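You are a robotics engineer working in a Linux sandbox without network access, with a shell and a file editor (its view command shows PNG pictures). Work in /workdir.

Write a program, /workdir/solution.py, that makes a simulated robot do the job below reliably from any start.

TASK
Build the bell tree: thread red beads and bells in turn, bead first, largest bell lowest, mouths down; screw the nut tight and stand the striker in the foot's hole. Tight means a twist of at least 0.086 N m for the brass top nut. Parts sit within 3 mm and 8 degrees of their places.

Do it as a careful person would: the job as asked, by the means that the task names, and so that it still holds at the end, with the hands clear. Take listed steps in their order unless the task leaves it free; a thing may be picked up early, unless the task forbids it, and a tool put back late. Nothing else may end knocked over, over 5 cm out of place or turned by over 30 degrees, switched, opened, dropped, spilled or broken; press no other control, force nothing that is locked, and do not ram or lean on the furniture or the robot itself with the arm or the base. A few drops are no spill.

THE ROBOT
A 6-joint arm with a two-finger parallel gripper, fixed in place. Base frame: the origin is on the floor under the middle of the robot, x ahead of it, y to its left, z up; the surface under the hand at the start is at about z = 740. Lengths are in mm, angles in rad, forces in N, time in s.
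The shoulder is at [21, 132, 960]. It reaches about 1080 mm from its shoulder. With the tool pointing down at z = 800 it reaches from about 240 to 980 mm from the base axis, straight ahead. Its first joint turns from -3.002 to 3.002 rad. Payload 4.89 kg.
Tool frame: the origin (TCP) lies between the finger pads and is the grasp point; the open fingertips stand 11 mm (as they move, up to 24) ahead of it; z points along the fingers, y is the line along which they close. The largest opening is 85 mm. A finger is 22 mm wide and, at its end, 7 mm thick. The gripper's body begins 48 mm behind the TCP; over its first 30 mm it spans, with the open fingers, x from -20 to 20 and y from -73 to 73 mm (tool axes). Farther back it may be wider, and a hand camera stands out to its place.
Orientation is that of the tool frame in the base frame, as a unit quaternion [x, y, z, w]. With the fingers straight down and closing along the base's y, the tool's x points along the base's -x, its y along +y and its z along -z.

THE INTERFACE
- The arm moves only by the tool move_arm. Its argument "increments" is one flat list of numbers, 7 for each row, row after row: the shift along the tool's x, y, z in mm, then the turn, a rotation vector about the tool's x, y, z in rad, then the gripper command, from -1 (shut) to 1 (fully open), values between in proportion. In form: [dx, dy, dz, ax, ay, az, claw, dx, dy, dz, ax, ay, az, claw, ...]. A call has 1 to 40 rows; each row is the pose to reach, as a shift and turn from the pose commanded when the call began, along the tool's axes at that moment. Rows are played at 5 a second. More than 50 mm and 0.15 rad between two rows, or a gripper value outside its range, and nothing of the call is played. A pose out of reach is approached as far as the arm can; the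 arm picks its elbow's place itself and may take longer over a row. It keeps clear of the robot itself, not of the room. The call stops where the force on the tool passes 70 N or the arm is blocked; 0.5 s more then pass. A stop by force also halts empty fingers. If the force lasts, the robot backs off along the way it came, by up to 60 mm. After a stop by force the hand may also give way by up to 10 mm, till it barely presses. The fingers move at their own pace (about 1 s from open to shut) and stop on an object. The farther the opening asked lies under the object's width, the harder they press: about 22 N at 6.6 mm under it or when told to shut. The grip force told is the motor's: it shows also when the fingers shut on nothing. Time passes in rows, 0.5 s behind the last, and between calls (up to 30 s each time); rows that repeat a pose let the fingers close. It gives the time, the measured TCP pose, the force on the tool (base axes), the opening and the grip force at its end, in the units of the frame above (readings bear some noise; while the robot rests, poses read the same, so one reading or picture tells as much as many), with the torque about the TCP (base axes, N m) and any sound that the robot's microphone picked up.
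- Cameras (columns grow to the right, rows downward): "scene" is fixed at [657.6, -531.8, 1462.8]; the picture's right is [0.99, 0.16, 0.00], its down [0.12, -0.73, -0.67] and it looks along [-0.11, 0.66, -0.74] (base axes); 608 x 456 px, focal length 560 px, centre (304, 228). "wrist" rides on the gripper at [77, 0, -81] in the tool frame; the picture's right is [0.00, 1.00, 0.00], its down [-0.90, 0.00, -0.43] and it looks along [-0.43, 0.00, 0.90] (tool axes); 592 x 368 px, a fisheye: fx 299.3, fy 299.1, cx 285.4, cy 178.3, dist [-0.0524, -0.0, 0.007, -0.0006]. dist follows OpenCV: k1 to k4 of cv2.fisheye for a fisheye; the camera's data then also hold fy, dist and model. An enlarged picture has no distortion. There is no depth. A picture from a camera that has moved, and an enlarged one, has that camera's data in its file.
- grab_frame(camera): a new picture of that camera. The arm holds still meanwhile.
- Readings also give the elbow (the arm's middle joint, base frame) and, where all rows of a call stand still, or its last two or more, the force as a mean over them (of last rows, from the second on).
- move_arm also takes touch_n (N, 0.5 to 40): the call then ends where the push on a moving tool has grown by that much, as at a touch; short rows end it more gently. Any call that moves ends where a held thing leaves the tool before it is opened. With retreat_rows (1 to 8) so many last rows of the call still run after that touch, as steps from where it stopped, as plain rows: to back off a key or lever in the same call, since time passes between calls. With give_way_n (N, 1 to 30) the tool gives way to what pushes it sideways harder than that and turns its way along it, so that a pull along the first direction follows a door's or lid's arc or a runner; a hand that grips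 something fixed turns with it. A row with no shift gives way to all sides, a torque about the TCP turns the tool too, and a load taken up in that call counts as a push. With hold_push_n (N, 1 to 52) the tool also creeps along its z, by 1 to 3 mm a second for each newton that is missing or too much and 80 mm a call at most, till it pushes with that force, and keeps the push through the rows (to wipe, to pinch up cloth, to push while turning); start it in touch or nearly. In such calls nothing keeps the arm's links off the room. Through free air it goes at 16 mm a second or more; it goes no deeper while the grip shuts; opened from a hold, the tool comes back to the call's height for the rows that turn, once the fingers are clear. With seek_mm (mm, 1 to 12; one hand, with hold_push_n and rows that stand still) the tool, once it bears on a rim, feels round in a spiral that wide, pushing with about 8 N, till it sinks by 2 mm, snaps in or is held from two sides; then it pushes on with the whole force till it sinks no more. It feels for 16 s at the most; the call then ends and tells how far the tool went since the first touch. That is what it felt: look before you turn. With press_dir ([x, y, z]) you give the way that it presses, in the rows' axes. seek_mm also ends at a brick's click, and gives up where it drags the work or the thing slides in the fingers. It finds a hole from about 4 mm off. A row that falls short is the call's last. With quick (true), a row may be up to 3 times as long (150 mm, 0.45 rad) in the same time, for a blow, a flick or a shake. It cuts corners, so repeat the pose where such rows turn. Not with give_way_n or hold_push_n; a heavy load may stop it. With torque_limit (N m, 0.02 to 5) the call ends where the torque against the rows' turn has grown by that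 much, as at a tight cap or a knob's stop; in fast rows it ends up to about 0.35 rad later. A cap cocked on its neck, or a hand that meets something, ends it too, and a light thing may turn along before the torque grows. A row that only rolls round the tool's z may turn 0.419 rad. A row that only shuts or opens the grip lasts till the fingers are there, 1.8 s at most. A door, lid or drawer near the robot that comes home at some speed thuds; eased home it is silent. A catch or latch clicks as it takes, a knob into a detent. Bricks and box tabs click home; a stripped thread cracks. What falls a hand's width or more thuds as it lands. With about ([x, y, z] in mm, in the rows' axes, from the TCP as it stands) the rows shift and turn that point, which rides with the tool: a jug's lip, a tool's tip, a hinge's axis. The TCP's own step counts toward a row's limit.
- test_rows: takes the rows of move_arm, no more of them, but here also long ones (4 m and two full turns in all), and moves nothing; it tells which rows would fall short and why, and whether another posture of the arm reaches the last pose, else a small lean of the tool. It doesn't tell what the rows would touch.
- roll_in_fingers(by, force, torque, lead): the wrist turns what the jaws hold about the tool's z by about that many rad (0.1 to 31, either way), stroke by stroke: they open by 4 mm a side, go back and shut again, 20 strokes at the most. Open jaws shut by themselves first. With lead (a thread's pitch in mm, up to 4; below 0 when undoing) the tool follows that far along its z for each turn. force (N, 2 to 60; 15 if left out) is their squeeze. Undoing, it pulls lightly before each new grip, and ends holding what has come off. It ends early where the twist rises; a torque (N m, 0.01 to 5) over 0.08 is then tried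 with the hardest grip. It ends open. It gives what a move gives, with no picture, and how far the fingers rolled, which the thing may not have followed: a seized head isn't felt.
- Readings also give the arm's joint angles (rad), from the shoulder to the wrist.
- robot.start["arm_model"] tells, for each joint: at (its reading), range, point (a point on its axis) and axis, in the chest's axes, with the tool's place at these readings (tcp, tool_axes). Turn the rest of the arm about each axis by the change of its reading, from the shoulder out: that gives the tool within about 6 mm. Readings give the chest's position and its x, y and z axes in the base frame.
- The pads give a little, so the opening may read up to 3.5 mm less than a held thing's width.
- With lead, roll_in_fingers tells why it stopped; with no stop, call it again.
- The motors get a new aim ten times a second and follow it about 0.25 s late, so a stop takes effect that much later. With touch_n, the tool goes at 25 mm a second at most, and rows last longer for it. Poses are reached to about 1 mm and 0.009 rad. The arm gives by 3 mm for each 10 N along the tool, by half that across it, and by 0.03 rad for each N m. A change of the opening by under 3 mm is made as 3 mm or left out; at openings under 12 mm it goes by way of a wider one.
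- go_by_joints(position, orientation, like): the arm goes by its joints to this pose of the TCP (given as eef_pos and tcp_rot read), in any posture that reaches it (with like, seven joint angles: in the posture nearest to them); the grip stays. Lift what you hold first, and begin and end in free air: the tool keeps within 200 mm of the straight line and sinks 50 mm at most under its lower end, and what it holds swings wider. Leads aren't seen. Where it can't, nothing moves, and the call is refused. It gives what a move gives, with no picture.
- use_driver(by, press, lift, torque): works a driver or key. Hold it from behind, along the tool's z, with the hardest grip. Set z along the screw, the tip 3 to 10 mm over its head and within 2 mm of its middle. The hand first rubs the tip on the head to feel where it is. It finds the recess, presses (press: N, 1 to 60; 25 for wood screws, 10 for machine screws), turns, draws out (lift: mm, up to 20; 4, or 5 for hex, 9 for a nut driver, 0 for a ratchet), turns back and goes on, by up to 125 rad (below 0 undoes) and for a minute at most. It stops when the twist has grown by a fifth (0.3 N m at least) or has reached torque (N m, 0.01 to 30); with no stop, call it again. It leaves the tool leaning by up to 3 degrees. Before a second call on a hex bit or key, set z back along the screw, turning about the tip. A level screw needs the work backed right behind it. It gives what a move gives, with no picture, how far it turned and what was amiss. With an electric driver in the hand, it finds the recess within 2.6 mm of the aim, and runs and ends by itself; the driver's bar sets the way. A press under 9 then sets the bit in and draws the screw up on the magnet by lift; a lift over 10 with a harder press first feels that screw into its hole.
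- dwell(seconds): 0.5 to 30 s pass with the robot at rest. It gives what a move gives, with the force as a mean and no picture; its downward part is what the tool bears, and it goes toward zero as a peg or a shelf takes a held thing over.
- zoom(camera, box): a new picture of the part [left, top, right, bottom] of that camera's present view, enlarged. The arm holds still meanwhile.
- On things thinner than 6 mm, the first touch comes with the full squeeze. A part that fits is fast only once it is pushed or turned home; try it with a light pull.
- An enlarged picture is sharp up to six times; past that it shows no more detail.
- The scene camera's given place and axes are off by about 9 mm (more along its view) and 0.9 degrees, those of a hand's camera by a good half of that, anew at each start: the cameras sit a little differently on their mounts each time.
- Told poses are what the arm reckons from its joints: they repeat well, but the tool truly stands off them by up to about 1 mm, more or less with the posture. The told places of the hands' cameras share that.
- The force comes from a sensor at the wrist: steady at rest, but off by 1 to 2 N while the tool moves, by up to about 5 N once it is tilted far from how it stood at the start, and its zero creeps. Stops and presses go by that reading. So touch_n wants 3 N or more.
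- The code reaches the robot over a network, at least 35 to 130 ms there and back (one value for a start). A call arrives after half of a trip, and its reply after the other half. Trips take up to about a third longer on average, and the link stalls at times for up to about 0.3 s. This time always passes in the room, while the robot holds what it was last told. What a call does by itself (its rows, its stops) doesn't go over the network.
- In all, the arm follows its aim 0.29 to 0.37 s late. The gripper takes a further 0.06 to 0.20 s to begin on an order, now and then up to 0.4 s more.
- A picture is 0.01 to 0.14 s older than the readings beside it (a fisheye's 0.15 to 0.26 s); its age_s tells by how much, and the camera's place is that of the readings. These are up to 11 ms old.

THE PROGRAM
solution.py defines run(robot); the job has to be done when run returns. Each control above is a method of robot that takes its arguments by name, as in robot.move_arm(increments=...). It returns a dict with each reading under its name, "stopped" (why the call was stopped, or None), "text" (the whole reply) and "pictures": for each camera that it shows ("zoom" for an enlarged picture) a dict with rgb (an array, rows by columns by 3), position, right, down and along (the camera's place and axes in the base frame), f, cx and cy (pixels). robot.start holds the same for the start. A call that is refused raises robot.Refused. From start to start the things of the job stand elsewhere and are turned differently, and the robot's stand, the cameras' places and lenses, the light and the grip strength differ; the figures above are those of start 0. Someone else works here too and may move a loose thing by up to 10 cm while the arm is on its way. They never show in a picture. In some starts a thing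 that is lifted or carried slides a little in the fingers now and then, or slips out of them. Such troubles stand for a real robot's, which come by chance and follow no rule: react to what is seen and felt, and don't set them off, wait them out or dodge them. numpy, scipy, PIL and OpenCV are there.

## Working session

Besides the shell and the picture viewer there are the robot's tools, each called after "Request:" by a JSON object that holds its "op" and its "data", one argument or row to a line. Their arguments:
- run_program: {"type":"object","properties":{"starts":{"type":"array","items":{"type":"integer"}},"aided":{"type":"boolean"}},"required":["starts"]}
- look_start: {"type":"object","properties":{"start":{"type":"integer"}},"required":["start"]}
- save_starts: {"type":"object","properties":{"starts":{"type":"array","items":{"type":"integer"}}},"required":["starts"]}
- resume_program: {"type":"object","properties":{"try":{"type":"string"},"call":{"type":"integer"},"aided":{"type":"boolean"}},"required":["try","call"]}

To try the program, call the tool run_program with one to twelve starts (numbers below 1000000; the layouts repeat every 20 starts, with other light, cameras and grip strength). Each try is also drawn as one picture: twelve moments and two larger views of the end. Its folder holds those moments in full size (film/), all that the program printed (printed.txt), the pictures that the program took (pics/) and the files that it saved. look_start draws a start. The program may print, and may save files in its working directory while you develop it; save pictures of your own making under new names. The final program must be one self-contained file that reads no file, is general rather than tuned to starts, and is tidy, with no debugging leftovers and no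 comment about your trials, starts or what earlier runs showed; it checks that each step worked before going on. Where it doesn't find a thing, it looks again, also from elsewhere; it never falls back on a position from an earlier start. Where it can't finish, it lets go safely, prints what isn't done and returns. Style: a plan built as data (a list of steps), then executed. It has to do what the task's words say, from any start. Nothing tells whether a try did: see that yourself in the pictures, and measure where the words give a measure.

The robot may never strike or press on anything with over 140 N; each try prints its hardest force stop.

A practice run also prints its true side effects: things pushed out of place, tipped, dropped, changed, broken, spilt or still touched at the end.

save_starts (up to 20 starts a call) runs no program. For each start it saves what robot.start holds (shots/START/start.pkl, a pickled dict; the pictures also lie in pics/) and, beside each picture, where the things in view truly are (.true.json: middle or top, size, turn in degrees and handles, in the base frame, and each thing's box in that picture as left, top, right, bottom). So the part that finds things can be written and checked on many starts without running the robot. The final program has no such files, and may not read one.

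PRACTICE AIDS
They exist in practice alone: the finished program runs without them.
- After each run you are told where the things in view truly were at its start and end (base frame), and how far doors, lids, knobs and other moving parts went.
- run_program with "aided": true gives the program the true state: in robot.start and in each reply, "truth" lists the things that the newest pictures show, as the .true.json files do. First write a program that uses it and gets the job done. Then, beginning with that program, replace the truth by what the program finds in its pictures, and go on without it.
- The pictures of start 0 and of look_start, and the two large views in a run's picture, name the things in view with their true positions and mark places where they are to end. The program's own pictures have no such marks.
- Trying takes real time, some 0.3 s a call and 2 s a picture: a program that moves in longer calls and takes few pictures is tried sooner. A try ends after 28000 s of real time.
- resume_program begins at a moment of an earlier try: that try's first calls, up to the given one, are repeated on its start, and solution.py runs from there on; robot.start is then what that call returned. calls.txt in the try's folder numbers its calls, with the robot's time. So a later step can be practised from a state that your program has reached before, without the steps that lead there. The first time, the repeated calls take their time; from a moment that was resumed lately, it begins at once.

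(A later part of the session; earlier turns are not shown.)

```bash
cd /workdir && cat src/c_arm.py src/z_dev.py; cat an.py ld.py ed.py mk.sh
```

```text
# ---------------------------------------------------------------- the arm

FULL_OPENING = 85.0
PALM = 48.0        # from the TCP back to the gripper's body
WRIST = 242.0      # from the TCP back to the wrist's joints
WRIST_REACH = 900.0  # from the shoulder's middle, with the elbow still bent


class Trouble(Exception):
    """A step didn't work."""


def attitude(yaw, lean=0.0):
    """The tool's axes, fingers down, facing along yaw with the camera behind; lean tips the wrist backward."""
    return (Rotation.from_euler("z", yaw) * Rotation.from_quat([0, 1, 0, 0]) * Rotation.from_euler("y", -lean)).as_matrix()


def finger_reach(width):
    """How far the fingertips stand ahead of the TCP; they swing on 57 mm links."""
    return 11 + 57 * (np.sqrt(1 - (width / 114 - 0.108) ** 2) - 0.771)


def hand_spheres(opening):
    """Spheres (x, y, z, radius) in tool coordinates that enclose the fingers, the gripper and the camera."""
    half = opening / 2
    finger = [(-6, half + 4, finger_reach(opening) - 5, 6), (6, half + 4, finger_reach(opening) - 5, 6),
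              (0, half + 12, -15, 15), (0, 50, -55, 22)]
    body = [(0, 0, -110, 42), (0, 0, -160, 45), (77, 0, -81, 28)]
    return np.array([(x, side * y, z, radius) for x, y, z, radius in finger for side in (1, -1)] + body)


class Arm:
    """Moves the tool in base coordinates, and takes pictures with the hand camera."""

    def __init__(self, robot):
        self.robot, self.reading = robot, robot.start
        self.shoulder = np.add(robot.start["chest position"], robot.start["arm_model"]["point"][0])
        self.opening = min(self.width, FULL_OPENING)
        self.held = None  # the part in the fingers, in tool coordinates
        self.settled = True
        self.adopt_measured()
        picture = robot.start["pictures"]["wrist"]
        self.lens = dict(picture, position=self.axes.T @ (picture["position"] - self.position),
                         **{key: self.axes.T @ picture[key] for key in ("right", "down", "along")})
        self.gains = white_balance(picture["rgb"])
        self.mount_error = np.zeros(6)

    @property
    def position(self):
        return np.array(self.reading["eef_pos"], float)

    @property
    def axes(self):
        return Rotation.from_quat(self.reading["tcp_rot"]).as_matrix()

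    @property
    def width(self):
        return self.reading["width"]

    def holds(self, kind, slack=6.0):
        return abs(self.width - kind.grip_width) < slack and self.reading["finger_force"] > 5

    def to_tool(self, part):
        return Part(part.kind, (part.base - self.position) @ self.axes, part.axis @ self.axes)

    def from_tool(self, part):
        return Part(part.kind, self.position + self.axes @ part.base, self.axes @ part.axis)

    def overreach(self, position):
        """By how much the upright tool would overstretch the arm at this position."""
        return max(np.linalg.norm(position + WRIST * UP - self.shoulder) - WRIST_REACH, 0.0)

    def within_reach(self, position):
        return position - 1.1 * self.overreach(position) * unit(level(position - self.shoulder, 0))

    def adopt_measured(self):
        """Take the measured pose as the commanded one."""
        self.goal = self.aim = self.position
        self.aim_axes = self.axes
        joints = self.reading["joint angles"]
        yaw = np.arctan2(-self.axes[0, 1], self.axes[1, 1])
        self.yaw = yaw + 2 * np.pi * np.round((joints[0] - joints[-1] - yaw) / (2 * np.pi))
        self.lean = np.arctan2(self.axes[:, 2] @ heading(yaw), -self.axes[2, 2])

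    def move(self, position=None, yaw=None, lean=None, opening=None, step=40.0, pause=0, **options):
        """Go straight to a pose in rows of at most step mm. Returns why the move was stopped, or None."""
        goal = self.goal if position is None else np.asarray(position, float)
        yaw, lean = self.yaw if yaw is None else yaw, self.lean if lean is None else lean
        self.opening = self.opening if opening is None else float(np.clip(opening, 0, FULL_OPENING))
        count = int(max(1, np.ceil(np.linalg.norm(goal - self.aim) / step),
                        np.ceil(np.hypot(yaw - self.yaw, lean - self.lean) / 0.12)))
        shares = [*np.arange(1, count + 1) / count, *[1.0] * pause]
        start = np.array([*self.aim, self.yaw, self.lean])
        poses = [start + share * (np.array([*goal, yaw, lean]) - start) for share in shares]
        stopped = None
        while poses and not stopped:
            stopped, poses = self.play(poses[:40], options), poses[40:]
            self.check_hold()
        return stopped

    def check_hold(self):
        if self.held and not self.holds(self.held.kind):
            DBG('grip doubtful', self.width, self.reading["finger_force"])
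            self.settle()
            if not self.holds(self.held.kind):
                raise Trouble(f"the {self.held.kind.name} slipped out of the fingers")

    def play(self, poses, options):
        """One call's rows; keeps track of the commanded pose, from which the next rows count."""
        rows = []
        for pose in poses:
            turn = Rotation.from_matrix(self.aim_axes.T @ attitude(*pose[3:])).as_rotvec()
            rows += [*(self.aim_axes.T @ (pose[:3] - self.aim)), *turn, 2 * self.opening / FULL_OPENING - 1]
        self.reading = self.robot.move_arm(increments=[float(x) for x in rows], **options)
        self.settled = False
        stopped, start, end = self.reading["stopped"], self.aim, poses[-1][:3]
        if stopped and "row's line" in stopped and np.linalg.norm(end - start) > 1:
            along = unit(end - start)
            self.goal = self.aim = start + along * ((self.position - start) @ along)
        elif stopped or "hold_push_n" in options:
            self.adopt_measured()
        else:
            self.goal = self.aim = end
            self.yaw, self.lean = poses[-1][3:]
            self.aim_axes = attitude(self.yaw, self.lean)
            if not options and np.linalg.norm(end - start) > 10:
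                # In free air, what is left of the error is made up for in the next moves.
                error = self.position - end
                self.aim = end + error * (0.3 if np.linalg.norm(error) < 1.5 else 0.8)
                twist = Rotation.from_matrix(self.axes @ self.aim_axes.T).as_rotvec()
                self.aim_axes = Rotation.from_rotvec(0.3 * twist).as_matrix() @ self.aim_axes
        return stopped

    def go(self, position=None, **how):
        """A move through free air."""
        stopped = self.move(position, **how)
        if stopped:
            raise Trouble(f"a move was {stopped}")
        if np.linalg.norm(self.position - self.goal) > 8:
            self.adopt_measured()
            raise Trouble("a pose was out of reach")

    def lower(self, z, step, force):
        """Go straight down to z, or until the tool touches. Returns whether it touched."""
        return bool(self.move(level(self.goal, z), step=step, touch_n=force))

    def grip(self, opening):
        self.move(opening=opening, pause=2)

    def release(self):
        self.held = None
        self.grip(self.width + 16)

    def roll(self, by, **options):
        """Turn a nut in the fingers. Returns why the turning was stopped, or None."""
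        self.reading = self.robot.roll_in_fingers(by=by, lead=float(np.sign(by)) * THREAD_PITCH, **options)
        self.opening, self.settled = self.width, False
        self.adopt_measured()
        return self.reading["stopped"]

    def settle(self):
        if not self.settled:
            self.reading, self.settled = self.robot.dwell(seconds=0.5), True

    def look(self, points):
        """An enlarged picture of the hand camera that takes in these points."""
        self.settle()
        lens = View(self.lens, mount_error=self.mount_error)
        pixels = lens.pixel((np.asarray(points) - self.position) @ self.axes)
        side = float(np.clip(np.ptp(pixels, axis=0).max() + 8, 70, lens.size.min()))
        corner = np.clip((pixels.min(0) + pixels.max(0) - side) / 2, 0, lens.size - side)
        box = [int(v) for v in (*corner, *(corner + side))]
        return View(self.robot.zoom(camera="wrist", box=box)["pictures"]["zoom"], self.gains, self.mount_error)


# ---- development wrapper (not part of the final program)
import pickle as _pickle
np.set_printoptions(precision=2, suppress=True, linewidth=250)
_log = open('dbg.txt', 'w')
_calls = []
def DBG(*a):
    print(*[round(float(x), 2) if isinstance(x, (float, np.floating)) else x for x in a], file=_log, flush=True)
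class _Spy:
    def __init__(s, robot):
        s._r = robot; s.start = robot.start; s.Refused = robot.Refused; s.n = 0; s.last = robot.start; s.known = []
        _calls.append(('start', {}, s._slim(robot.start)))
    def _slim(s, r):
        r = dict(r)
        r['pictures'] = {k: dict(p, rgb=cv2.imencode('.jpg', p['rgb'][..., ::-1], [cv2.IMWRITE_JPEG_QUALITY, 97, cv2.IMWRITE_JPEG_SAMPLING_FACTOR, cv2.IMWRITE_JPEG_SAMPLING_FACTOR_444])[1]) for k, p in r.get('pictures', {}).items()}
        return r
    def __getattr__(s, name):
        def call(**kw):
            r = getattr(s._r, name)(**kw); s.n += 1
            _calls.append((name, kw, s._slim(r)))
            if 'eef_pos' in r:
                extra = [x for x in r['text'].split('\n') if x.startswith(('heard', 'stopped', 'the tool went', 'fingers rolled', 'strokes'))]
                DBG(f'      #{s.n}', name[:5], r['t'], r['eef_pos'], 'F', r['contact_force'], 'Mz', r['moment'][2], 'w', r['width'], r['finger_force'], {k: v for k, v in kw.items() if k != 'increments'} or '', '!!' if extra else '', *extra)
            else:
                DBG(f'      #{s.n}', name)
            if 'eef_pos' in r: s.last = r
            for t in r.get('truth', []):
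                c = np.array(t['centre']); pos = np.array(s.last['eef_pos']); ax = Rotation.from_quat(s.last['tcp_rot']).as_matrix()
                if s.last['finger_force'] > 10 and s.last['width'] > 5 and np.linalg.norm(c - pos) < (70 if 'striker' in t['name'] else 32) and 'stand' not in t['name'] and 'board' not in t['name']:
                    DBG('    TRUE held', t['name'], (c - pos) @ ax + [0, 0, 48 if 'striker' in t['name'] else 9 if 'nut' in t['name'] else 10], 'tilt', t['tilt'])
                elif not any(n == t['name'] and np.linalg.norm(c - p) < 2.5 for n, p in s.known):
                    if any(n == t['name'] for n, p in s.known) and s.n > 30: DBG('    TRUE new', t['name'], c, 'tilt', t['tilt'])
                    s.known.append((t['name'], c))
            return r
        return call
_run = run
def run(robot):
    try:
        _run(_Spy(robot))
    finally:
        _pickle.dump(_calls, open('calls.pkl', 'wb'))
import sys,re,numpy as np
for run in sys.argv[1:]:
    print('#####',run)
    step='';shown=True;ref={};last=''
    def out(l):
        global shown
        if not shown: print(step); shown=True
        print(l[:230])
    for l in open(f'runs/{run}/dbg.txt').read().split('\n'):
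        if l.startswith('====='): step=l;shown=False;ref={};continue
        m=re.match(r'\s+#(\d+)',l)
        if m: last=m.group(1)
        m=re.match(r'    TRUE held (.*) \[(.*)\] tilt (\d+)',l)
        if m:
            name=m.group(1)
            if not any(w in step for w in name.split() if w not in('chime','brass','red')) : continue
            v=np.array([float(x) for x in m.group(2).split()]+[int(m.group(3))/2])
            if name not in ref: ref[name]=v
            elif np.abs(v-ref[name]).max()>1.9: out(f'   #{last} SLID {name} {ref[name][:3]} -> {v[:3]} tilt {m.group(3)}'); ref[name]=v
        elif l.startswith('    TRUE new'):
            v=[float(x) for x in re.search(r'\[(.*)\]',l).group(1).split()]
            if v[2]<772 or 'stand' in l or int(l.split()[-1])>3: out(f'   #{last} '+l.strip())
        elif l.startswith('      #'):
            if '!!' in l and 'thud' not in l and 'calibrate' not in step and 'roll_' not in l: out(re.sub(r'; the commanded.*','',l.strip()).replace('the force on the tool changed by as much as was asked','touch'))
        elif l.startswith(('  look','  free','  width','tip','survey','  held','track','  roll','hole','  ok')):
            if l.startswith('track') and np.abs([float(x) for x in re.search(r'\[(.*?)\]',l).group(1).split()]).max()>1: out(l)
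        elif l.strip(): out(l)
import pickle, cv2, numpy as np
np.set_printoptions(precision=2, suppress=True, linewidth=220)
def load(run):
    calls = pickle.load(open(f'runs/{run}/calls.pkl','rb'))
    for n,kw,r in calls:
        for k,p in r.get('pictures',{}).items():
            p['rgb'] = np.ascontiguousarray(cv2.imdecode(p['rgb'],1)[...,::-1])
    return calls
def src(g):
    for f in ('a_head','b_vision','c_arm'):
        exec(open(f'/workdir/src/{f}.py').read(), g)
def tile(ims, cols, size, out):
    ims=[cv2.resize(i,(size,int(size*i.shape[0]/i.shape[1])),interpolation=cv2.INTER_AREA) for i in ims]
    h=max(i.shape[0] for i in ims)
    ims=[np.vstack([i,np.zeros((h-i.shape[0],size,3),np.uint8)]) for i in ims]
    while len(ims)%cols: ims.append(np.zeros_like(ims[0]))
    cv2.imwrite(out, np.vstack([np.hstack(ims[i:i+cols]) for i in range(0,len(ims),cols)])[...,::-1])
def edit(f,*pairs):
    d=open(f).read()
    for a,b in pairs:
        assert d.count(a)==1,(d.count(a),a)
        d=d.replace(a,b)
    open(f,'w').write(d)
def between(f,a,b):
    d=open(f).read(); i=d.index(a); return d[i:d.index(b,i)]
#!/bin/bash
cd /workdir; cat src/a_head.py src/b_vision.py src/c_arm.py src/d_job.py src/z_dev.py > solution.py; python3 -m py_compile solution.py
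```

```bash
cd /workdir && head -c 29000 src/d_job.py
```

```text
# ---------------------------------------------------------------- the job

STATION = 30.0      # this far beyond the rod, the camera sees both the stand and a held part
INSPECTION = -60.0  # from here it sees the stack aslant
STRIKER_LEAN = 0.3  # keeps the gripper clear of the tree


class Job:
    def __init__(self, robot):
        self.robot, self.arm = robot, Arm(robot)
        self.foot = None     # where the rod stands on the foot
        self.table_z = TABLE_Z
        self.facing = 0.0    # the direction from the robot to the stand
        self.marks = None    # the foot's speckles, and where the rod stood among them
        self.parts = []      # the loose parts as last seen
        self.stack = []      # what is on the rod, from the bottom up
        self.origin = None   # the pose at which the held part was taken
        self.survey_first = None  # where a part was last lost on the way
        self.hole = None     # from the rod to the striker's hole
        self.troubles = 0
        self.nut_tight = False

    # -- getting about

    @property
    def tip(self):
        return self.foot + ROD_LENGTH * UP

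    @property
    def clear_z(self):
        """The height at which the hand, and what it holds, pass over the rod."""
        hang = self.arm.held.base[2] if self.arm.held else 0
        return self.table_z + FOOT_HEIGHT + ROD_LENGTH + 21 + max(hang, 27)

    def travel(self, goal, yaw=None, lean=0.0, opening=None):
        """Go up, across and down to a pose: over the loose parts, and over the rod where the way leads past it."""
        arm, high = self.arm, self.clear_z
        low = high - 108
        start, end = (level(point, max(point[2], low)) for point in (arm.goal, goal))
        near = [point for point in np.linspace(start, end, 41)
                if point[2] < high - 1 and (self.foot is None or gap(point, self.foot) < 125)]
        way = [start, end]
        if near:
            way[1:1] = [level(point, high) for point, stop in ((near[0], start), (near[-1], end)) if stop[2] < high - 1]
        while len(way) > 2 and gap(way[1], start) < 1:
            way.pop(0)
        if way[0][2] > arm.goal[2] + 1:
            arm.go(way[0])
        for point in way[1:]:
            arm.go(point, yaw=self.facing if yaw is None else yaw, lean=lean, opening=opening)
        if goal[2] < end[2] - 0.5:
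            arm.go(goal)

    def free_yaw(self, preferred, lean, opening, part, offset):
        """The yaw nearest to the preferred one that keeps the hand clear, with the part's base at this tool offset."""
        others = [other for other in self.parts + self.stack if gap(other.base, part.base) > 12]
        columns = np.array([(*other.base[:2], other.base[2] + other.kind.height, other.kind.radius) for other in others]
                           + [(*self.foot, FOOT_RADIUS), (*self.tip, ROD_RADIUS)])
        spheres = hand_spheres(opening)

        def merit(yaw):
            apart = (part.base + (spheres[:, :3] - offset) @ attitude(yaw, lean).T)[:, None] - columns[:, :3]
            beside = np.hypot(apart[..., 0], apart[..., 1]) - columns[:, 3]
            clearance = np.hypot(np.maximum(beside, 0), np.maximum(apart[..., 2], 0)) - spheres[:, 3:]
            return min(clearance.min(), 6) + np.cos(yaw - preferred)

        return max(self.facing + np.linspace(-2.1, 2.1, 43), key=merit)

    def scene(self):
        picture = self.robot.grab_frame(camera="scene")["pictures"]["scene"]
        return View(picture, white_balance(picture["rgb"]))

    # -- the stand

    def find_stand(self):
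        arm, z = self.arm, self.table_z + FOOT_HEIGHT
        self.foot = None
        hint = find_rod(self.scene(), z, [300, 0], 950)
        spots = [] if hint is None else [hint]
        spots += [radius * heading(a) for a in (0, 0.45, -0.45, 0.9, -0.9, 1.35, -1.35) for radius in (550, 780)]
        for spot in spots:
            self.facing = np.arctan2(spot[1], spot[0])
            self.travel(arm.within_reach(level(spot - 30 * heading(self.facing), self.clear_z + 60)), opening=FULL_OPENING)
            self.foot = find_rod(arm.look(circle(level(spot, z), 200)), z, spot, 220)
            if self.foot is not None:
                self.facing = np.arctan2(self.foot[1], self.foot[0])
                return
        raise Trouble("the stand isn't seen")

    def look_at_stand(self, reach=FOOT_RADIUS + 4):
        return self.arm.look([*circle(self.foot, reach), *circle(self.tip, 15)])

    def measure_stand(self):
        """Find the stand, and use it to calibrate the hand camera."""
        self.find_stand()
        arm, ahead, left = self.arm, heading(self.facing), heading(self.facing + np.pi / 2)
        poses = [(0, 0, 50, 0), (0, 0, 50, 1.6), (0, 0, 50, 0.8), (0, 0, 50, -0.8), (0, 0, 50, -1.6),
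                 (20, 0, 120, 0), (-30, 50, 50, 0), (-30, -50, 50, 0), (-85, 0, -50, 0)]
        pictures = []
        for forward, sideways, height, turn in poses:
            self.travel(arm.within_reach(self.tip + forward * ahead + sideways * left + height * UP), self.facing + turn)
            pictures.append(self.look_at_stand().picture)
        result = calibrate(pictures, arm.gains, self.foot)
        if result is None or result[2] > 0.7:
            raise Trouble("the pictures of the stand disagree")
        arm.mount_error, self.foot[2] = result[:2]
        self.sight_rod()
        # One finger's end touches the rod's tip: that ties the camera's heights to the fingertips.
        arm.go(self.tip + 3.5 * left + (finger_reach(0) + 22) * UP, opening=0, pause=4)
        if not arm.lower(self.tip[2] + finger_reach(0) - 20, step=1.0, force=3.0):
            raise Trouble("the rod's tip wasn't felt")
        rise = arm.position[2] - finger_reach(0) - self.tip[2]
        arm.mount_error = arm.mount_error + np.r_[View(pictures[0]).axes.T @ (rise * UP), 0, 0, 0]
        self.foot[2] += rise
        self.table_z = self.foot[2] - FOOT_HEIGHT
        self.sight_rod()
        DBG('calib', arm.mount_error.round(4).tolist(), result[2], 'rise', rise, 'foot', self.foot)

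    def sight_rod(self):
        """Measure the rod's tip, and note the foot's speckles, by which the stand is followed from now on."""
        self.travel(level(self.foot, self.clear_z), opening=60)
        view = self.look_at_stand()
        foot = find_rod(view, self.foot[2], self.foot, 40)
        outline = None if foot is None else end_outline(view, "brass", foot + ROD_LENGTH * UP, UP)
        tip = outline and fit(Part(ROD_TIP, foot + ROD_LENGTH * UP), [outline], LEVEL)
        if not tip or tip.misfit > 0.4:
            raise Trouble("the rod's tip isn't seen")
        DBG('tip', tip.base, tip.misfit)
        self.foot = level(tip.base, self.foot[2])
        self.marks = speckles(view, self.foot, FOOT_RADIUS - 5), self.foot

    def track_stand(self, reach=FOOT_RADIUS - 5):
        """Measure the stand's place anew. Returns the picture and how far the stand has moved, inf if it isn't seen."""
        view = self.look_at_stand(reach + 9)
        match = match_speckles(self.marks[0], speckles(view, self.foot, reach))
        if match is None:
            DBG('stand not matched')
            return view, np.inf
        motion = cv2.estimateAffinePartial2D(match[0][:, :2].copy(), match[1][:, :2].copy())[0]
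        shift = level(motion @ [*self.marks[1][:2], 1] - self.foot[:2], 0)
        DBG('track', shift, len(match[0]))
        self.foot = self.foot + shift
        for part in self.stack:
            part.base = part.base + shift
        return view, np.linalg.norm(shift)

    def face_stand(self, forward, lean=0.0, opening=None):
        """Go to a place over the stand, and follow the stand if it has been moved. Returns the picture from there."""
        detours = [(60, 0), (160, 0), (-40, 0), (60, 120), (60, -120), (60, 0)]
        for _ in range(4):
            self.travel(level(self.foot + forward * heading(self.facing), self.clear_z), lean=lean, opening=opening)
            view, shift = self.track_stand()
            if shift < 3:
                return view
            while shift == np.inf and detours:
                ahead, left = detours.pop(0)
                spot = self.foot + ahead * heading(self.facing) + left * heading(self.facing + np.pi / 2)
                self.travel(self.arm.within_reach(level(spot, self.clear_z + 50)))
                shift = self.track_stand(200)[1]
        raise Trouble("the stand isn't seen at rest")

    # -- loose parts

    def recognise(self, view):
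        """The parts in a picture, taken to stand upright on a board."""
        z, parts = self.table_z + BOARD_HEIGHT, []
        for colour in COLOURS:
            for outline in outlines(view, colour, view.scale(view.point(view.size / 2, z))):
                guesses = [Part(kind, level(view.point(outline.middle, z + kind.height / 2), z))
                           for kind in KINDS if kind.colour == colour]
                part = fit(min(guesses, key=lambda guess: np.abs(outline.errors(guess)).mean()), [outline], LEVEL)
                if part.misfit < 2.5 and gap(part.base, self.foot) > FOOT_RADIUS:
                    parts.append(part)
        return parts

    def take_in(self, spot, reach):
        """Look at what lies within reach of a spot, and note it."""
        spot = level(spot, self.table_z + BOARD_HEIGHT)
        view = self.arm.look([*circle(spot, reach + 25), *circle(spot + 60 * UP, 25)])
        seen = [part for part in self.recognise(view) if gap(part.base, spot) < reach]
        self.parts = seen + [part for part in self.parts if gap(part.base, spot) >= reach
                             and all(gap(part.base, other.base) > 15 for other in seen)]
        DBG('survey', spot, [(p.kind.name, p.base[:2].round().tolist(), round(p.misfit, 2)) for p in seen])
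        return seen

    def survey(self, spot):
        self.travel(self.arm.within_reach(level(spot, self.clear_z + 40)), opening=FULL_OPENING)
        self.take_in(spot, 135)

    def search_spots(self, colour):
        """Where to look for a part: where the scene camera shows its colour, then all round the stand."""
        if self.survey_first is not None:
            yield self.survey_first
        view = self.scene()
        _, _, stats, middles = cv2.connectedComponentsWithStats(view.mask(colour))
        places = view.point(middles, self.table_z + BOARD_HEIGHT + 10)
        hints = [place for place, area in zip(places, stats[:, cv2.CC_STAT_AREA])
                 if 90 < gap(place, self.foot) < 450 and 60 < area / view.scale(place) ** 2 < 4000]
        while hints:
            group = max(([b for b in hints if gap(a, b) < 115] for a in hints), key=len)
            yield (np.min(group, 0) + np.max(group, 0)) / 2
            hints = [hint for hint in hints if not any(hint is member for member in group)]
        for spot in [*circle(self.foot, 170, 7), *circle(self.foot, 360, 12)]:
            if gap(spot, self.arm.shoulder) > 330 and self.arm.overreach(spot) < 60:
                yield spot

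    def grasp_pose(self, part, yaw=None):
        """The TCP's position, yaw and lean for taking a part."""
        kind = part.kind
        lean = STRIKER_LEAN if kind is STRIKER else self.arm.overreach(part.base + 130 * UP) / WRIST
        height = 63 if kind is STRIKER else 2.2 + 11 * np.sin(lean)
        offset = finger_reach(kind.grip_width) * UP - height * attitude(0, lean)[2]
        if yaw is None:
            preferred = self.facing + (0, 0, 0.8, -0.8, 1.6, -1.6)[self.troubles % 6]
            yaw = self.free_yaw(preferred, lean, kind.grip_width + 20, part, offset)
        return part.base - attitude(yaw, lean) @ offset, yaw, lean

    def approach(self, rough, kind):
        """Come down on a noted part, looking three times. Returns it if it is of this kind and rests there."""
        arm, part, yaw = self.arm, rough, None
        for height in (115, 50, 24):
            place, yaw, lean = self.grasp_pose(part, yaw if height < 50 else None)
            if height == 115:
                self.travel(place + height * UP, yaw, lean, part.kind.grip_width + 26)
                found = [other.seen[0] for other in self.take_in(part.base, 80)
                         if other.kind.colour == kind.colour and gap(other.base, part.base) < 15]
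                seen = found[:1]
            else:
                arm.go(place + height * UP, yaw=yaw, lean=lean, opening=part.kind.grip_width + 20)
                view = arm.look(part.surface(14))
                found = [outline for outline in outlines(view, kind.colour, view.scale(part.middle))
                         if np.abs(outline.errors(part)).mean() < (4 if len(seen) == 1 else 1.5)]
                seen = seen + found[:1]
            if not found:
                DBG('not there', kind.name, height)
                self.survey(part.base)
                return None
            part = self.identify(part, seen)
            DBG('  look', part.kind.name, part.base, part.misfit)
            if len(seen) > 1 and (part.kind is not kind or part.misfit > (1.2 if kind is STRIKER else 0.6)):
                DBG('not it', part.kind.name, part.base, part.misfit)
                return None
        return part

    def identify(self, rough, seen):
        """The upright part that fits these outlines best, on a board or on the table."""
        if rough.kind is STRIKER or len(seen) == 1:
            return fit(rough, seen[-2:], LEVEL)
        fits = [fit(Part(kind, level(rough.base, self.table_z + height)), seen, LEVEL)
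                for kind in KINDS if kind.colour == rough.kind.colour for height in (BOARD_HEIGHT, 0)]
        return min(fits, key=lambda part: part.misfit)

    def locate(self, kind):
        """Find a part of this kind and end with the open fingers just over it."""
        spots, tried = self.search_spots(kind.colour), []
        while len(tried) < 12:
            likely = [part for part in self.parts if part.kind.colour == kind.colour
                      and (abs(part.kind.radius - kind.radius) < 3 or part.misfit > 0.6)
                      and sum(gap(part.base, place) < 10 for place in tried) < (2 if part.kind is kind else 1)]
            if likely:
                rough = min(likely, key=lambda part: (part.kind is not kind, gap(part.base, self.foot)))
                tried.append(rough.base)
                found = self.approach(rough, kind)
                if found:
                    return found
            else:
                spot = next(spots, None)
                if spot is None:
                    break
                self.survey(spot)
        raise Trouble(f"no {kind.name} is found")

    def pick(self, kind):
        arm = self.arm
        part = self.locate(kind)
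        place = self.grasp_pose(part, arm.yaw)[0]
        if arm.move(place, step=5, touch_n=5):
            raise Trouble("the fingers met something")
        arm.grip(0)
        DBG('  width', arm.width)
        if not arm.holds(kind, slack=2.6):
            raise Trouble(f"the fingers didn't close on the {kind.name}")
        arm.held, self.origin = arm.to_tool(part), (place, arm.yaw, arm.lean)
        arm.held.base[1] = 0
        if kind is STRIKER:
            arm.held.base -= STRIKER_SUNK * arm.held.axis
        arm.go(arm.goal + 20 * UP, step=10)

    def see_held(self):
        """Measure where the part sits in the fingers; it may have slid."""
        arm = self.arm
        guess = arm.from_tool(arm.held)
        if guess.kind is STRIKER:
            outline = end_outline(arm.look(circle(guess.base, 25)), "wood", guess.base, -guess.axis)
            part = outline and Part(STRIKER, fit(Part(STRIKER_TIP, guess.base, -guess.axis), [outline], LEVEL).base)
        else:
            outline = held_outline(arm.look(guess.surface(12)), guess)
            part = outline and fit(guess, [outline])
            DBG('  held', arm.held.base, 'free', part and (arm.to_tool(part).base, part.misfit), 'flat', outline and arm.to_tool(fit(guess, [outline], LEVEL)).base)
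            if part and abs(part.base[2] - guess.base[2]) < 1.6:
                part = fit(guess, [outline], LEVEL)
        if not part:
            raise Trouble(f"the {guess.kind.name} isn't seen in the fingers")
        DBG('  held', arm.to_tool(part).base)
        arm.held = arm.to_tool(part)

    def held_offset(self):
        """From the TCP to the held part's lower end."""
        return attitude(self.arm.yaw, self.arm.lean) @ self.arm.held.base

    def depth_in(self, mouth):
        """How far the held part's lower end is below a point."""
        return mouth[2] - self.arm.position[2] - self.held_offset()[2]

    def feed(self, mouth, least, most, step=2.5, force=7):
        """Lower the held part onto the rod or into a hole, by least to most mm; feel round where it bears too early."""
        for attempt in range(3):
            if attempt == 2:
                self.arm.move(pause=2, hold_push_n=5, seek_mm=4)
            self.arm.lower(mouth[2] - self.held_offset()[2] - most, step, force)
            DBG('  ok fed' if self.depth_in(mouth) >= least else '  TOUCH at', self.depth_in(mouth))
            if self.depth_in(mouth) >= least:
                return
        raise Trouble(f"the {self.arm.held.kind.name} doesn't go into its place")

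    def recover(self):
        """After a trouble: put back what is still held, open the fingers and rise."""
        arm, held = self.arm, self.arm.held
        arm.held, self.troubles = None, self.troubles + 1
        arm.settle()
        arm.adopt_measured()
        if held and arm.holds(held.kind):
            arm.held = held
            place, yaw, lean = self.origin
            self.travel(place + 30 * UP, yaw, lean)
            arm.lower(place[2] - 2, step=3.0, force=5)
        elif held and gap(arm.position, self.origin[0]) > 30:
            self.survey_first = arm.position
        arm.release()
        arm.go(arm.within_reach(level(arm.goal, max(arm.goal[2], self.clear_z - 108))))

    # -- the steps

    def seat(self, kind):
        """Where the next part comes to rest on the rod."""
        pairs = len(self.stack) // 2
        return Part(kind, self.foot + (pairs * STACK_PITCH + (STACK_PITCH - kind.height if kind in BELLS else 0)) * UP)

    def bring_to_rod(self):
        self.face_stand(STATION, lean=self.arm.lean)
        self.see_held()
        self.arm.go(self.tip - self.held_offset() + 6 * UP, step=15)

    def thread(self, kind):
        """Carry a part down the rod as far as the gripper's body allows, and let it slide on."""
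        arm = self.arm
        self.pick(kind)
        self.bring_to_rod()
        depth = min(PALM - 4 - self.held_offset()[2], self.tip[2] - self.seat(kind).base[2] - 2)
        self.feed(self.tip, depth - 4, depth)
        if self.track_stand()[1] > 4:
            raise Trouble("the stand was moved")
        arm.release()

    def height_error(self, part):
        """How far above this place the top of the stack is seen to sit; inf if no such part is seen there."""
        offset = part.base - self.foot
        view = self.face_stand(INSPECTION, opening=FULL_OPENING)
        part = Part(part.kind, self.foot + offset)
        outline = top_outline(view, part)
        seen = outline and fit(part, [outline], UP)
        DBG('  ok seated' if seen and abs(seen.base[2] - part.base[2]) < 3.5 else 'seated?', part.kind.name, seen and (seen.base[2] - part.base[2], seen.misfit))
        return seen.base[2] - part.base[2] if seen and seen.misfit < 1.5 else np.inf

    def is_threaded(self, kind):
        if abs(self.height_error(self.seat(kind))) > 7:
            return False
        self.stack.append(self.seat(kind))
        self.parts = [part for part in self.parts if gap(part.base, self.origin[0]) > 15]
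        return True

    def screw_nut(self):
        arm = self.arm
        self.pick(NUT)
        self.bring_to_rod()
        self.feed(self.tip, 2.2, THREAD_LENGTH - 2, step=1.0, force=4)
        arm.held = None
        for by in (6.3, 31, 31, 31, 31, 31):
            stopped = arm.roll(by, force=15, torque=NUT_TORQUE)
            DBG('  roll', arm.position[2] - self.tip[2], arm.reading['text'].split('\n')[-3:])
            if stopped:
                break
            arm.move(level(self.foot, self.tip[2] - THREAD_LENGTH + 1 + finger_reach(NUT.grip_width)), yaw=arm.yaw, lean=0, step=3, touch_n=5)
        self.nut_tight = bool(stopped) and "twist" in stopped

    def is_nut_tight(self):
        seat = Part(NUT, self.tip - THREAD_LENGTH * UP)
        if abs(self.height_error(seat)) > 2.5 or not self.nut_tight:
            return False
        self.stack.append(seat)
        self.parts = [part for part in self.parts if part.kind is not NUT]
        return True

    def find_hole(self, view):
        for outline in outlines(view, "brass", view.scale(self.foot)):
            ring = fit(Part(HOLE_RING, view.point(outline.middle, self.foot[2])), [outline], LEVEL)
            if ring.misfit < 1 and abs(gap(ring.base, self.foot) - HOLE_OFFSET) < 3:
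                DBG('hole', ring.base, ring.misfit, gap(ring.base, self.foot))
                return ring.base
        return None

    def stand_striker(self):
        arm = self.arm
        for forward in (STATION, 110, INSPECTION):
            hole = self.find_hole(self.face_stand(forward, opening=FULL_OPENING))
            if hole is not None:
                break
        else:
            raise Trouble("the foot's hole isn't seen")
        self.hole = hole - self.foot
        self.pick(STRIKER)
        seated = Part(STRIKER, hole - HOLE_DEPTH * UP)
        yaw = self.free_yaw(np.arctan2(-self.hole[1], -self.hole[0]), STRIKER_LEAN, 36, seated, arm.held.base)
        beside = hole - attitude(yaw, STRIKER_LEAN) @ arm.held.base + 80 * unit(self.hole) + 30 * UP
        self.travel(beside, yaw, STRIKER_LEAN)
        for attempt in range(3):
            self.see_held()
            if self.track_stand()[1] > 3:
                raise Trouble("the stand was moved")
            hole = self.foot + self.hole
            arm.go(hole - self.held_offset() + 20 * UP)
            if not arm.lower(hole[2] - self.held_offset()[2] - 6, step=2.5, force=5) or self.depth_in(hole) > 1 or attempt == 2:
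                break
            # It bears on the foot, which shows how far it has slid in the fingers.
            DBG('striker bears', self.depth_in(hole))
            arm.held = arm.to_tool(Part(STRIKER, level(arm.from_tool(arm.held).base, hole[2])))
            arm.go(level(arm.goal, beside[2]))
            arm.go(beside)
        self.feed(hole, HOLE_DEPTH - 4, HOLE_DEPTH + 12, step=2.0, force=6)
        arm.release()
        arm.go(arm.goal - 50 * arm.axes[:, 2], step=15)

    def is_striker_standing(self):
        if self.hole is None:
            return False
        self.face_stand(INSPECTION, opening=FULL_OPENING)
        head = Part(STRIKER_HEAD, self.foot + self.hole + (STRIKER.height + STRIKER_SUNK - HOLE_DEPTH) * UP)
        outline = top_outline(self.arm.look(head.surface(20)), head)
        seen = outline and fit(head, [outline], LEVEL)
        DBG('striker', seen and (seen.base - head.base, seen.misfit))
        return bool(seen) and gap(seen.base, head.base) < 8


@dataclass
class Step:
    name: str
    action: object
    check: object = None


def make_plan(job):
    plan = [Step("find and measure the stand", job.measure_stand)]
    for kind in [kind for bell in BELLS for kind in (BEAD, bell)]:
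        plan.append(Step(f"thread the {kind.name}", partial(job.thread, kind), partial(job.is_threaded, kind)))
    plan.append(Step("screw the nut tight", job.screw_nut, job.is_nut_tight))
    plan.append(Step("stand the striker in the foot's hole", job.stand_striker, job.is_striker_standing))
    return plan


def carry_out(job, step, attempts=5):
    """Do a step until its check passes. Returns whether it did."""
    job.troubles = 0
    for attempt in range(attempts):
        try:
            if attempt and step.check and step.check():
                return True
            step.action()
            if step.check is None or step.check():
                return True
            DBG('CHECK FAILED')
        except (Trouble, job.robot.Refused) as trouble:
            print(f"While trying to {step.name}: {trouble}.")
            DBG('TROUBLE', trouble)
            job.robot.grab_frame(camera="scene"); job.robot.grab_frame(camera="wrist")  # DBG(
            if 'is found' in str(trouble): return False  # DBG(
            for _ in range(3):
                with suppress(Trouble, job.robot.Refused):
                    job.recover()
                    break
    return False


def run(robot):
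    job = Job(robot)
    plan = make_plan(job)
    for index, step in enumerate(plan):
        DBG('=====', step.name)
        if not carry_out(job, step):
            print("Not done: " + "; ".join(rest.name for rest in plan[index:]) + ".")
            return
    print("The bell tree is built.")
```

```bash
cd /workdir && python3 an.py 012_start13 012_start16 012_start18
```

```text
##### 012_start13
===== find and measure the stand
#38 move_ 50.5 [649.6, 68.1, 960.6] F [-0.2, 0.6, 0.5] Mz 0.01 w 0.0 33.0 {'touch_n': 3.0} !! stopped in row 26: touch
calib [3.4415, 6.1738, 3.9256, -0.0076, 0.01, 0.0018] 0.27 rise -0.5 foot [649.81  64.45 765.88]
===== thread the largest bell
#90 move_ 107.4 [666.8, 307.9, 876.7] F [-0.1, 0.5, -0.3] Mz -0.01 w 14.8 1.5  !! stopped in row 2: the held thing left the tool
   #90 TRUE new largest chime bell [663. 308. 768.] tilt 0
grip doubtful 14.8 1.5
TROUBLE the largest bell slipped out of the fingers
seated? largest bell None
===== thread the large bell
#169 move_ 198.3 [764.9, 228.3, 877.3] F [0.0, 0.4, 0.1] Mz -0.01 w 32.8 1.3  !! stopped in row 2: the held thing left the tool
grip doubtful 32.8 1.3
TROUBLE the large bell slipped out of the fingers
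seated? large bell (np.float64(-19.10333309377529), 0.45771431037111204)
   #193 TRUE new large chime bell [739. 161. 762.] tilt 28
grip doubtful 27.6 0.8
TROUBLE the large bell slipped out of the fingers
seated? large bell (np.float64(-19.15129224099394), 0.4635999612682657)
not there large bell 115
not it large bell [736.64 164.15 757.88] 0.66
not it large bell [736.54 164.08 757.88] 0.68
not it broad bell [590.09 208.44 757.88] 0.11
not there large bell 115
TROUBLE no large bell is found
##### 012_start16
===== find and measure the stand
#38 move_ 50.6 [689.1, 19.7, 960.1] F [0.1, 0.5, 0.5] Mz 0.02 w 0.0 27.4 {'touch_n': 3.0} !! stopped in row 25: touch
calib [1.8955, 5.759, 4.0596, 0.0028, -0.0022, 0.0032] 0.26 rise -1.3 foot [689.03  16.02 765.38]
===== thread the bead
#66 move_ 76.8 [690.5, 14.6, 961.1] F [-0.8, 0.4, 0.3] Mz -0.02 w 18.0 37.2 {'touch_n': 7} !! stopped in row 4: touch
  TOUCH at -0.64
#67 move_ 78.0 [690.5, 14.5, 961.1] F [-0.2, 0.1, 0.1] Mz -0.01 w 18.0 36.6 {'touch_n': 7} !! stopped in row 3: touch
  TOUCH at -0.64
#68 move_ 87.0 [689.3, 14.5, 894.4] F [0.3, 0.4, 0.3] Mz 0.0 w 18.0 36.5 {'hold_push_n': 5, 'seek_mm': 4} !! the tool went since the first touch: [-1.0, -0.1, -66.7]
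===== thread the largest bell
   #95 SLID largest chime bell [-0.57 -0.53 21.5 ] -> [-0.61 -0.84 23.5 ] tilt 0
#100 move_ 118.6 [688.9, 14.9, 945.9] F [-0.3, 0.2, -0.3] Mz -0.03 w 55.6 32.4 {'touch_n': 7} !! stopped in row 10: touch
  TOUCH at 12.6
#101 move_ 119.8 [688.7, 15.0, 945.4] F [-1.3, 0.1, -1.4] Mz -0.02 w 55.6 32.2 {'touch_n': 7} !! stopped in row 3: touch
  TOUCH at 13.1
#102 move_ 129.9 [688.5, 14.3, 887.7] F [0.3, 0.9, -0.1] Mz 0.0 w 55.6 32.3 {'hold_push_n': 5, 'seek_mm': 4} !! the tool went since the first touch: [-0.7, -0.7, -49.1] stopped in row 3: it sank and bears again, or is held from tw
===== thread the bead
#131 move_ 158.5 [690.2, 14.8, 960.8] F [-0.3, 0.2, 0.5] Mz 0.0 w 18.0 36.7 {'touch_n': 7} !! stopped in row 5: touch
  TOUCH at -0.12
#132 move_ 159.7 [690.1, 14.8, 960.7] F [-0.5, 0.1, 0.2] Mz 0.0 w 18.0 36.9 {'touch_n': 7} !! stopped in row 3: touch
  TOUCH at -0.02
#133 move_ 168.7 [688.8, 14.2, 893.4] F [-0.4, 0.0, 0.0] Mz 0.01 w 18.0 36.0 {'hold_push_n': 5, 'seek_mm': 4} !! the tool went since the first touch: [-1.3, -0.7, -67.0]
===== thread the large bell
#154 move_ 189.7 [779.6, 154.7, 800.0] F [0.2, -0.1, -0.7] Mz -0.01 w 40.5 0.1  !! stopped in row 2: the held thing left the tool
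grip doubtful 40.5 0.1
TROUBLE the large bell slipped out of the fingers
seated? large bell (np.float64(-20.17593029716852), 0.43603224734962215)
===== thread the bead
   #206 TRUE new red spacer bead [ 697. -100.  768.] tilt 0
grip doubtful 0.0 24.7
TROUBLE the bead slipped out of the fingers
seated? bead None
not there bead 115
#232 move_ 268.1 [696.4, -98.5, 786.9] F [-0.5, 1.4, 0.6] Mz 0.0 w 38.4 0.2 {'touch_n': 5} !! stopped in row 5: touch
TROUBLE the fingers met something
seated? bead None
#261 move_ 297.6 [690.4, 14.5, 951.9] F [0.0, 1.2, -0.4] Mz -0.04 w 17.7 36.5 {'touch_n': 7} !! stopped in row 9: touch
  TOUCH at 8.39
===== thread the broad bell
#290 move_ 331.8 [689.2, 15.1, 944.6] F [0.6, 0.9, -0.3] Mz -0.02 w 46.1 36.1 {'touch_n': 7} !! stopped in row 11: touch
  TOUCH at 13.88
#291 move_ 333.6 [689.6, 15.2, 936.6] F [-0.2, 1.2, 0.4] Mz 0.0 w 46.1 36.3 {'touch_n': 7} !! stopped in row 6: touch
  TOUCH at 21.88
#292 move_ 340.6 [689.2, 15.3, 887.8] F [0.2, 0.1, 0.7] Mz -0.01 w 46.1 35.7 {'hold_push_n': 5, 'seek_mm': 4} !! the tool went since the first touch: [-0.4, 0.2, -48.5] stopped in row 3: it sank and bears again, or is held from tw
===== thread the bead
#321 move_ 369.1 [690.2, 14.2, 960.8] F [-0.3, 1.0, -0.1] Mz -0.01 w 18.0 36.8 {'touch_n': 7} !! stopped in row 6: touch
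  TOUCH at -0.03
#322 move_ 370.8 [690.1, 14.2, 951.9] F [-0.7, 0.3, -0.1] Mz -0.01 w 18.0 36.7 {'touch_n': 7} !! stopped in row 6: touch
  TOUCH at 8.87
#323 move_ 379.2 [689.8, 14.2, 888.0] F [-3.6, 1.0, 8.8] Mz 0.0 w 18.0 36.8 {'hold_push_n': 5, 'seek_mm': 4} !! the tool went since the first touch: [-0.2, 0.1, -64.0]
===== thread the bead
#380 move_ 443.9 [690.2, 14.1, 961.0] F [-0.1, 0.9, -0.3] Mz -0.02 w 18.0 37.0 {'touch_n': 7} !! stopped in row 6: touch
  TOUCH at -0.16
===== thread the little bell
#402 move_ 471.4 [609.1, 254.4, 877.0] F [-0.2, 0.9, -0.8] Mz -0.02 w 0.9 1.5  !! stopped in row 2: the held thing left the tool
   #402 TRUE new little chime bell [609. 256. 768.] tilt 0
grip doubtful 0.9 1.5
TROUBLE the little bell slipped out of the fingers
seated? little bell (np.float64(-28.11757168011843), 1.6780782379356447)
===== thread the bead
#460 move_ 532.1 [690.9, 14.5, 960.4] F [0.2, 0.6, -0.5] Mz 0.01 w 18.0 36.7 {'touch_n': 7} !! stopped in row 6: touch
  TOUCH at -0.32
#461 move_ 533.4 [690.8, 14.5, 960.3] F [0.1, 0.9, -0.1] Mz 0.01 w 18.0 37.0 {'touch_n': 7} !! stopped in row 3: touch
  TOUCH at -0.22
#462 move_ 540.0 [689.7, 14.1, 925.5] F [-0.7, 0.5, 1.2] Mz 0.0 w 18.0 36.9 {'hold_push_n': 5, 'seek_mm': 4} !! the tool went since the first touch: [-0.7, 0.2, -34.6] stopped in row 3: it sank and bears again, or is held from two
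===== screw the nut tight
#519 move_ 600.5 [689.7, 14.6, 958.9] F [1.1, -0.3, -0.8] Mz 0.0 w 18.9 36.9 {'touch_n': 4} !! stopped in row 10: touch
===== stand the striker in the foot's hole
   #546 SLID wooden striker [  9.12  -0.97 100.23] -> [  8.77   1.06 100.54] tilt 0
#552 move_ 789.9 [685.7, -42.3, 865.3] F [0.1, 2.0, -0.8] Mz -0.01 w 18.0 36.6 {'touch_n': 5} !! stopped in row 11: touch
#553 move_ 791.2 [685.4, -42.6, 864.5] F [0.4, 1.5, -0.8] Mz -0.02 w 18.0 36.7 {'touch_n': 6} !! stopped in row 4: touch
  TOUCH at 2.29
#554 move_ 794.2 [685.3, -42.5, 846.9] F [0.6, 2.0, 0.1] Mz 0.01 w 18.0 36.6 {'touch_n': 6} !! stopped in row 12: touch
striker (array([ 1.67, -0.13,  0.  ]), 0.15014002550005812)
##### 012_start18
===== find and measure the stand
#38 move_ 53.0 [694.6, 24.3, 959.6] F [0.0, -0.2, 1.2] Mz 0.01 w 0.0 29.5 {'touch_n': 3.0} !! stopped in row 32: touch
calib [-0.5901, -5.2669, 7.1949, 0.0051, -0.0006, 0.0127] 0.16 rise -7.25 foot [694.53  20.46 764.88]
===== thread the broad bell
not it narrow bell [795.28 251.04 756.88] 0.09
===== thread the little bell
not it smallest bell [707.54 160.61 756.88] 0.09
#348 move_ 424.5 [695.1, 20.9, 945.3] F [-0.8, -0.3, -0.7] Mz 0.01 w 36.0 37.1 {'touch_n': 7} !! stopped in row 12: touch
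  TOUCH at 15.3
===== screw the nut tight
#433 move_ 522.2 [694.3, 21.0, 959.6] F [2.5, -0.2, 0.2] Mz 0.01 w 18.7 36.9 {'touch_n': 4} !! stopped in row 13: touch
===== stand the striker in the foot's hole
track [ 0.05 -1.21  0.  ] 359
#468 move_ 741.5 [701.2, -40.4, 865.2] F [1.1, 1.7, 1.3] Mz 0.06 w 18.0 37.0 {'touch_n': 5} !! stopped in row 11: touch
striker bears 0.1
#475 move_ 749.0 [700.5, -39.4, 863.1] F [1.5, 1.2, 0.0] Mz 0.07 w 18.0 36.6 {'touch_n': 5} !! stopped in row 11: touch
#476 move_ 752.0 [700.6, -39.5, 845.3] F [1.2, 1.7, 1.6] Mz 0.06 w 18.0 37.0 {'touch_n': 6} !! stopped in row 12: touch
striker (array([1.03, 0.24, 0.  ]), 0.17392891512098355)
```

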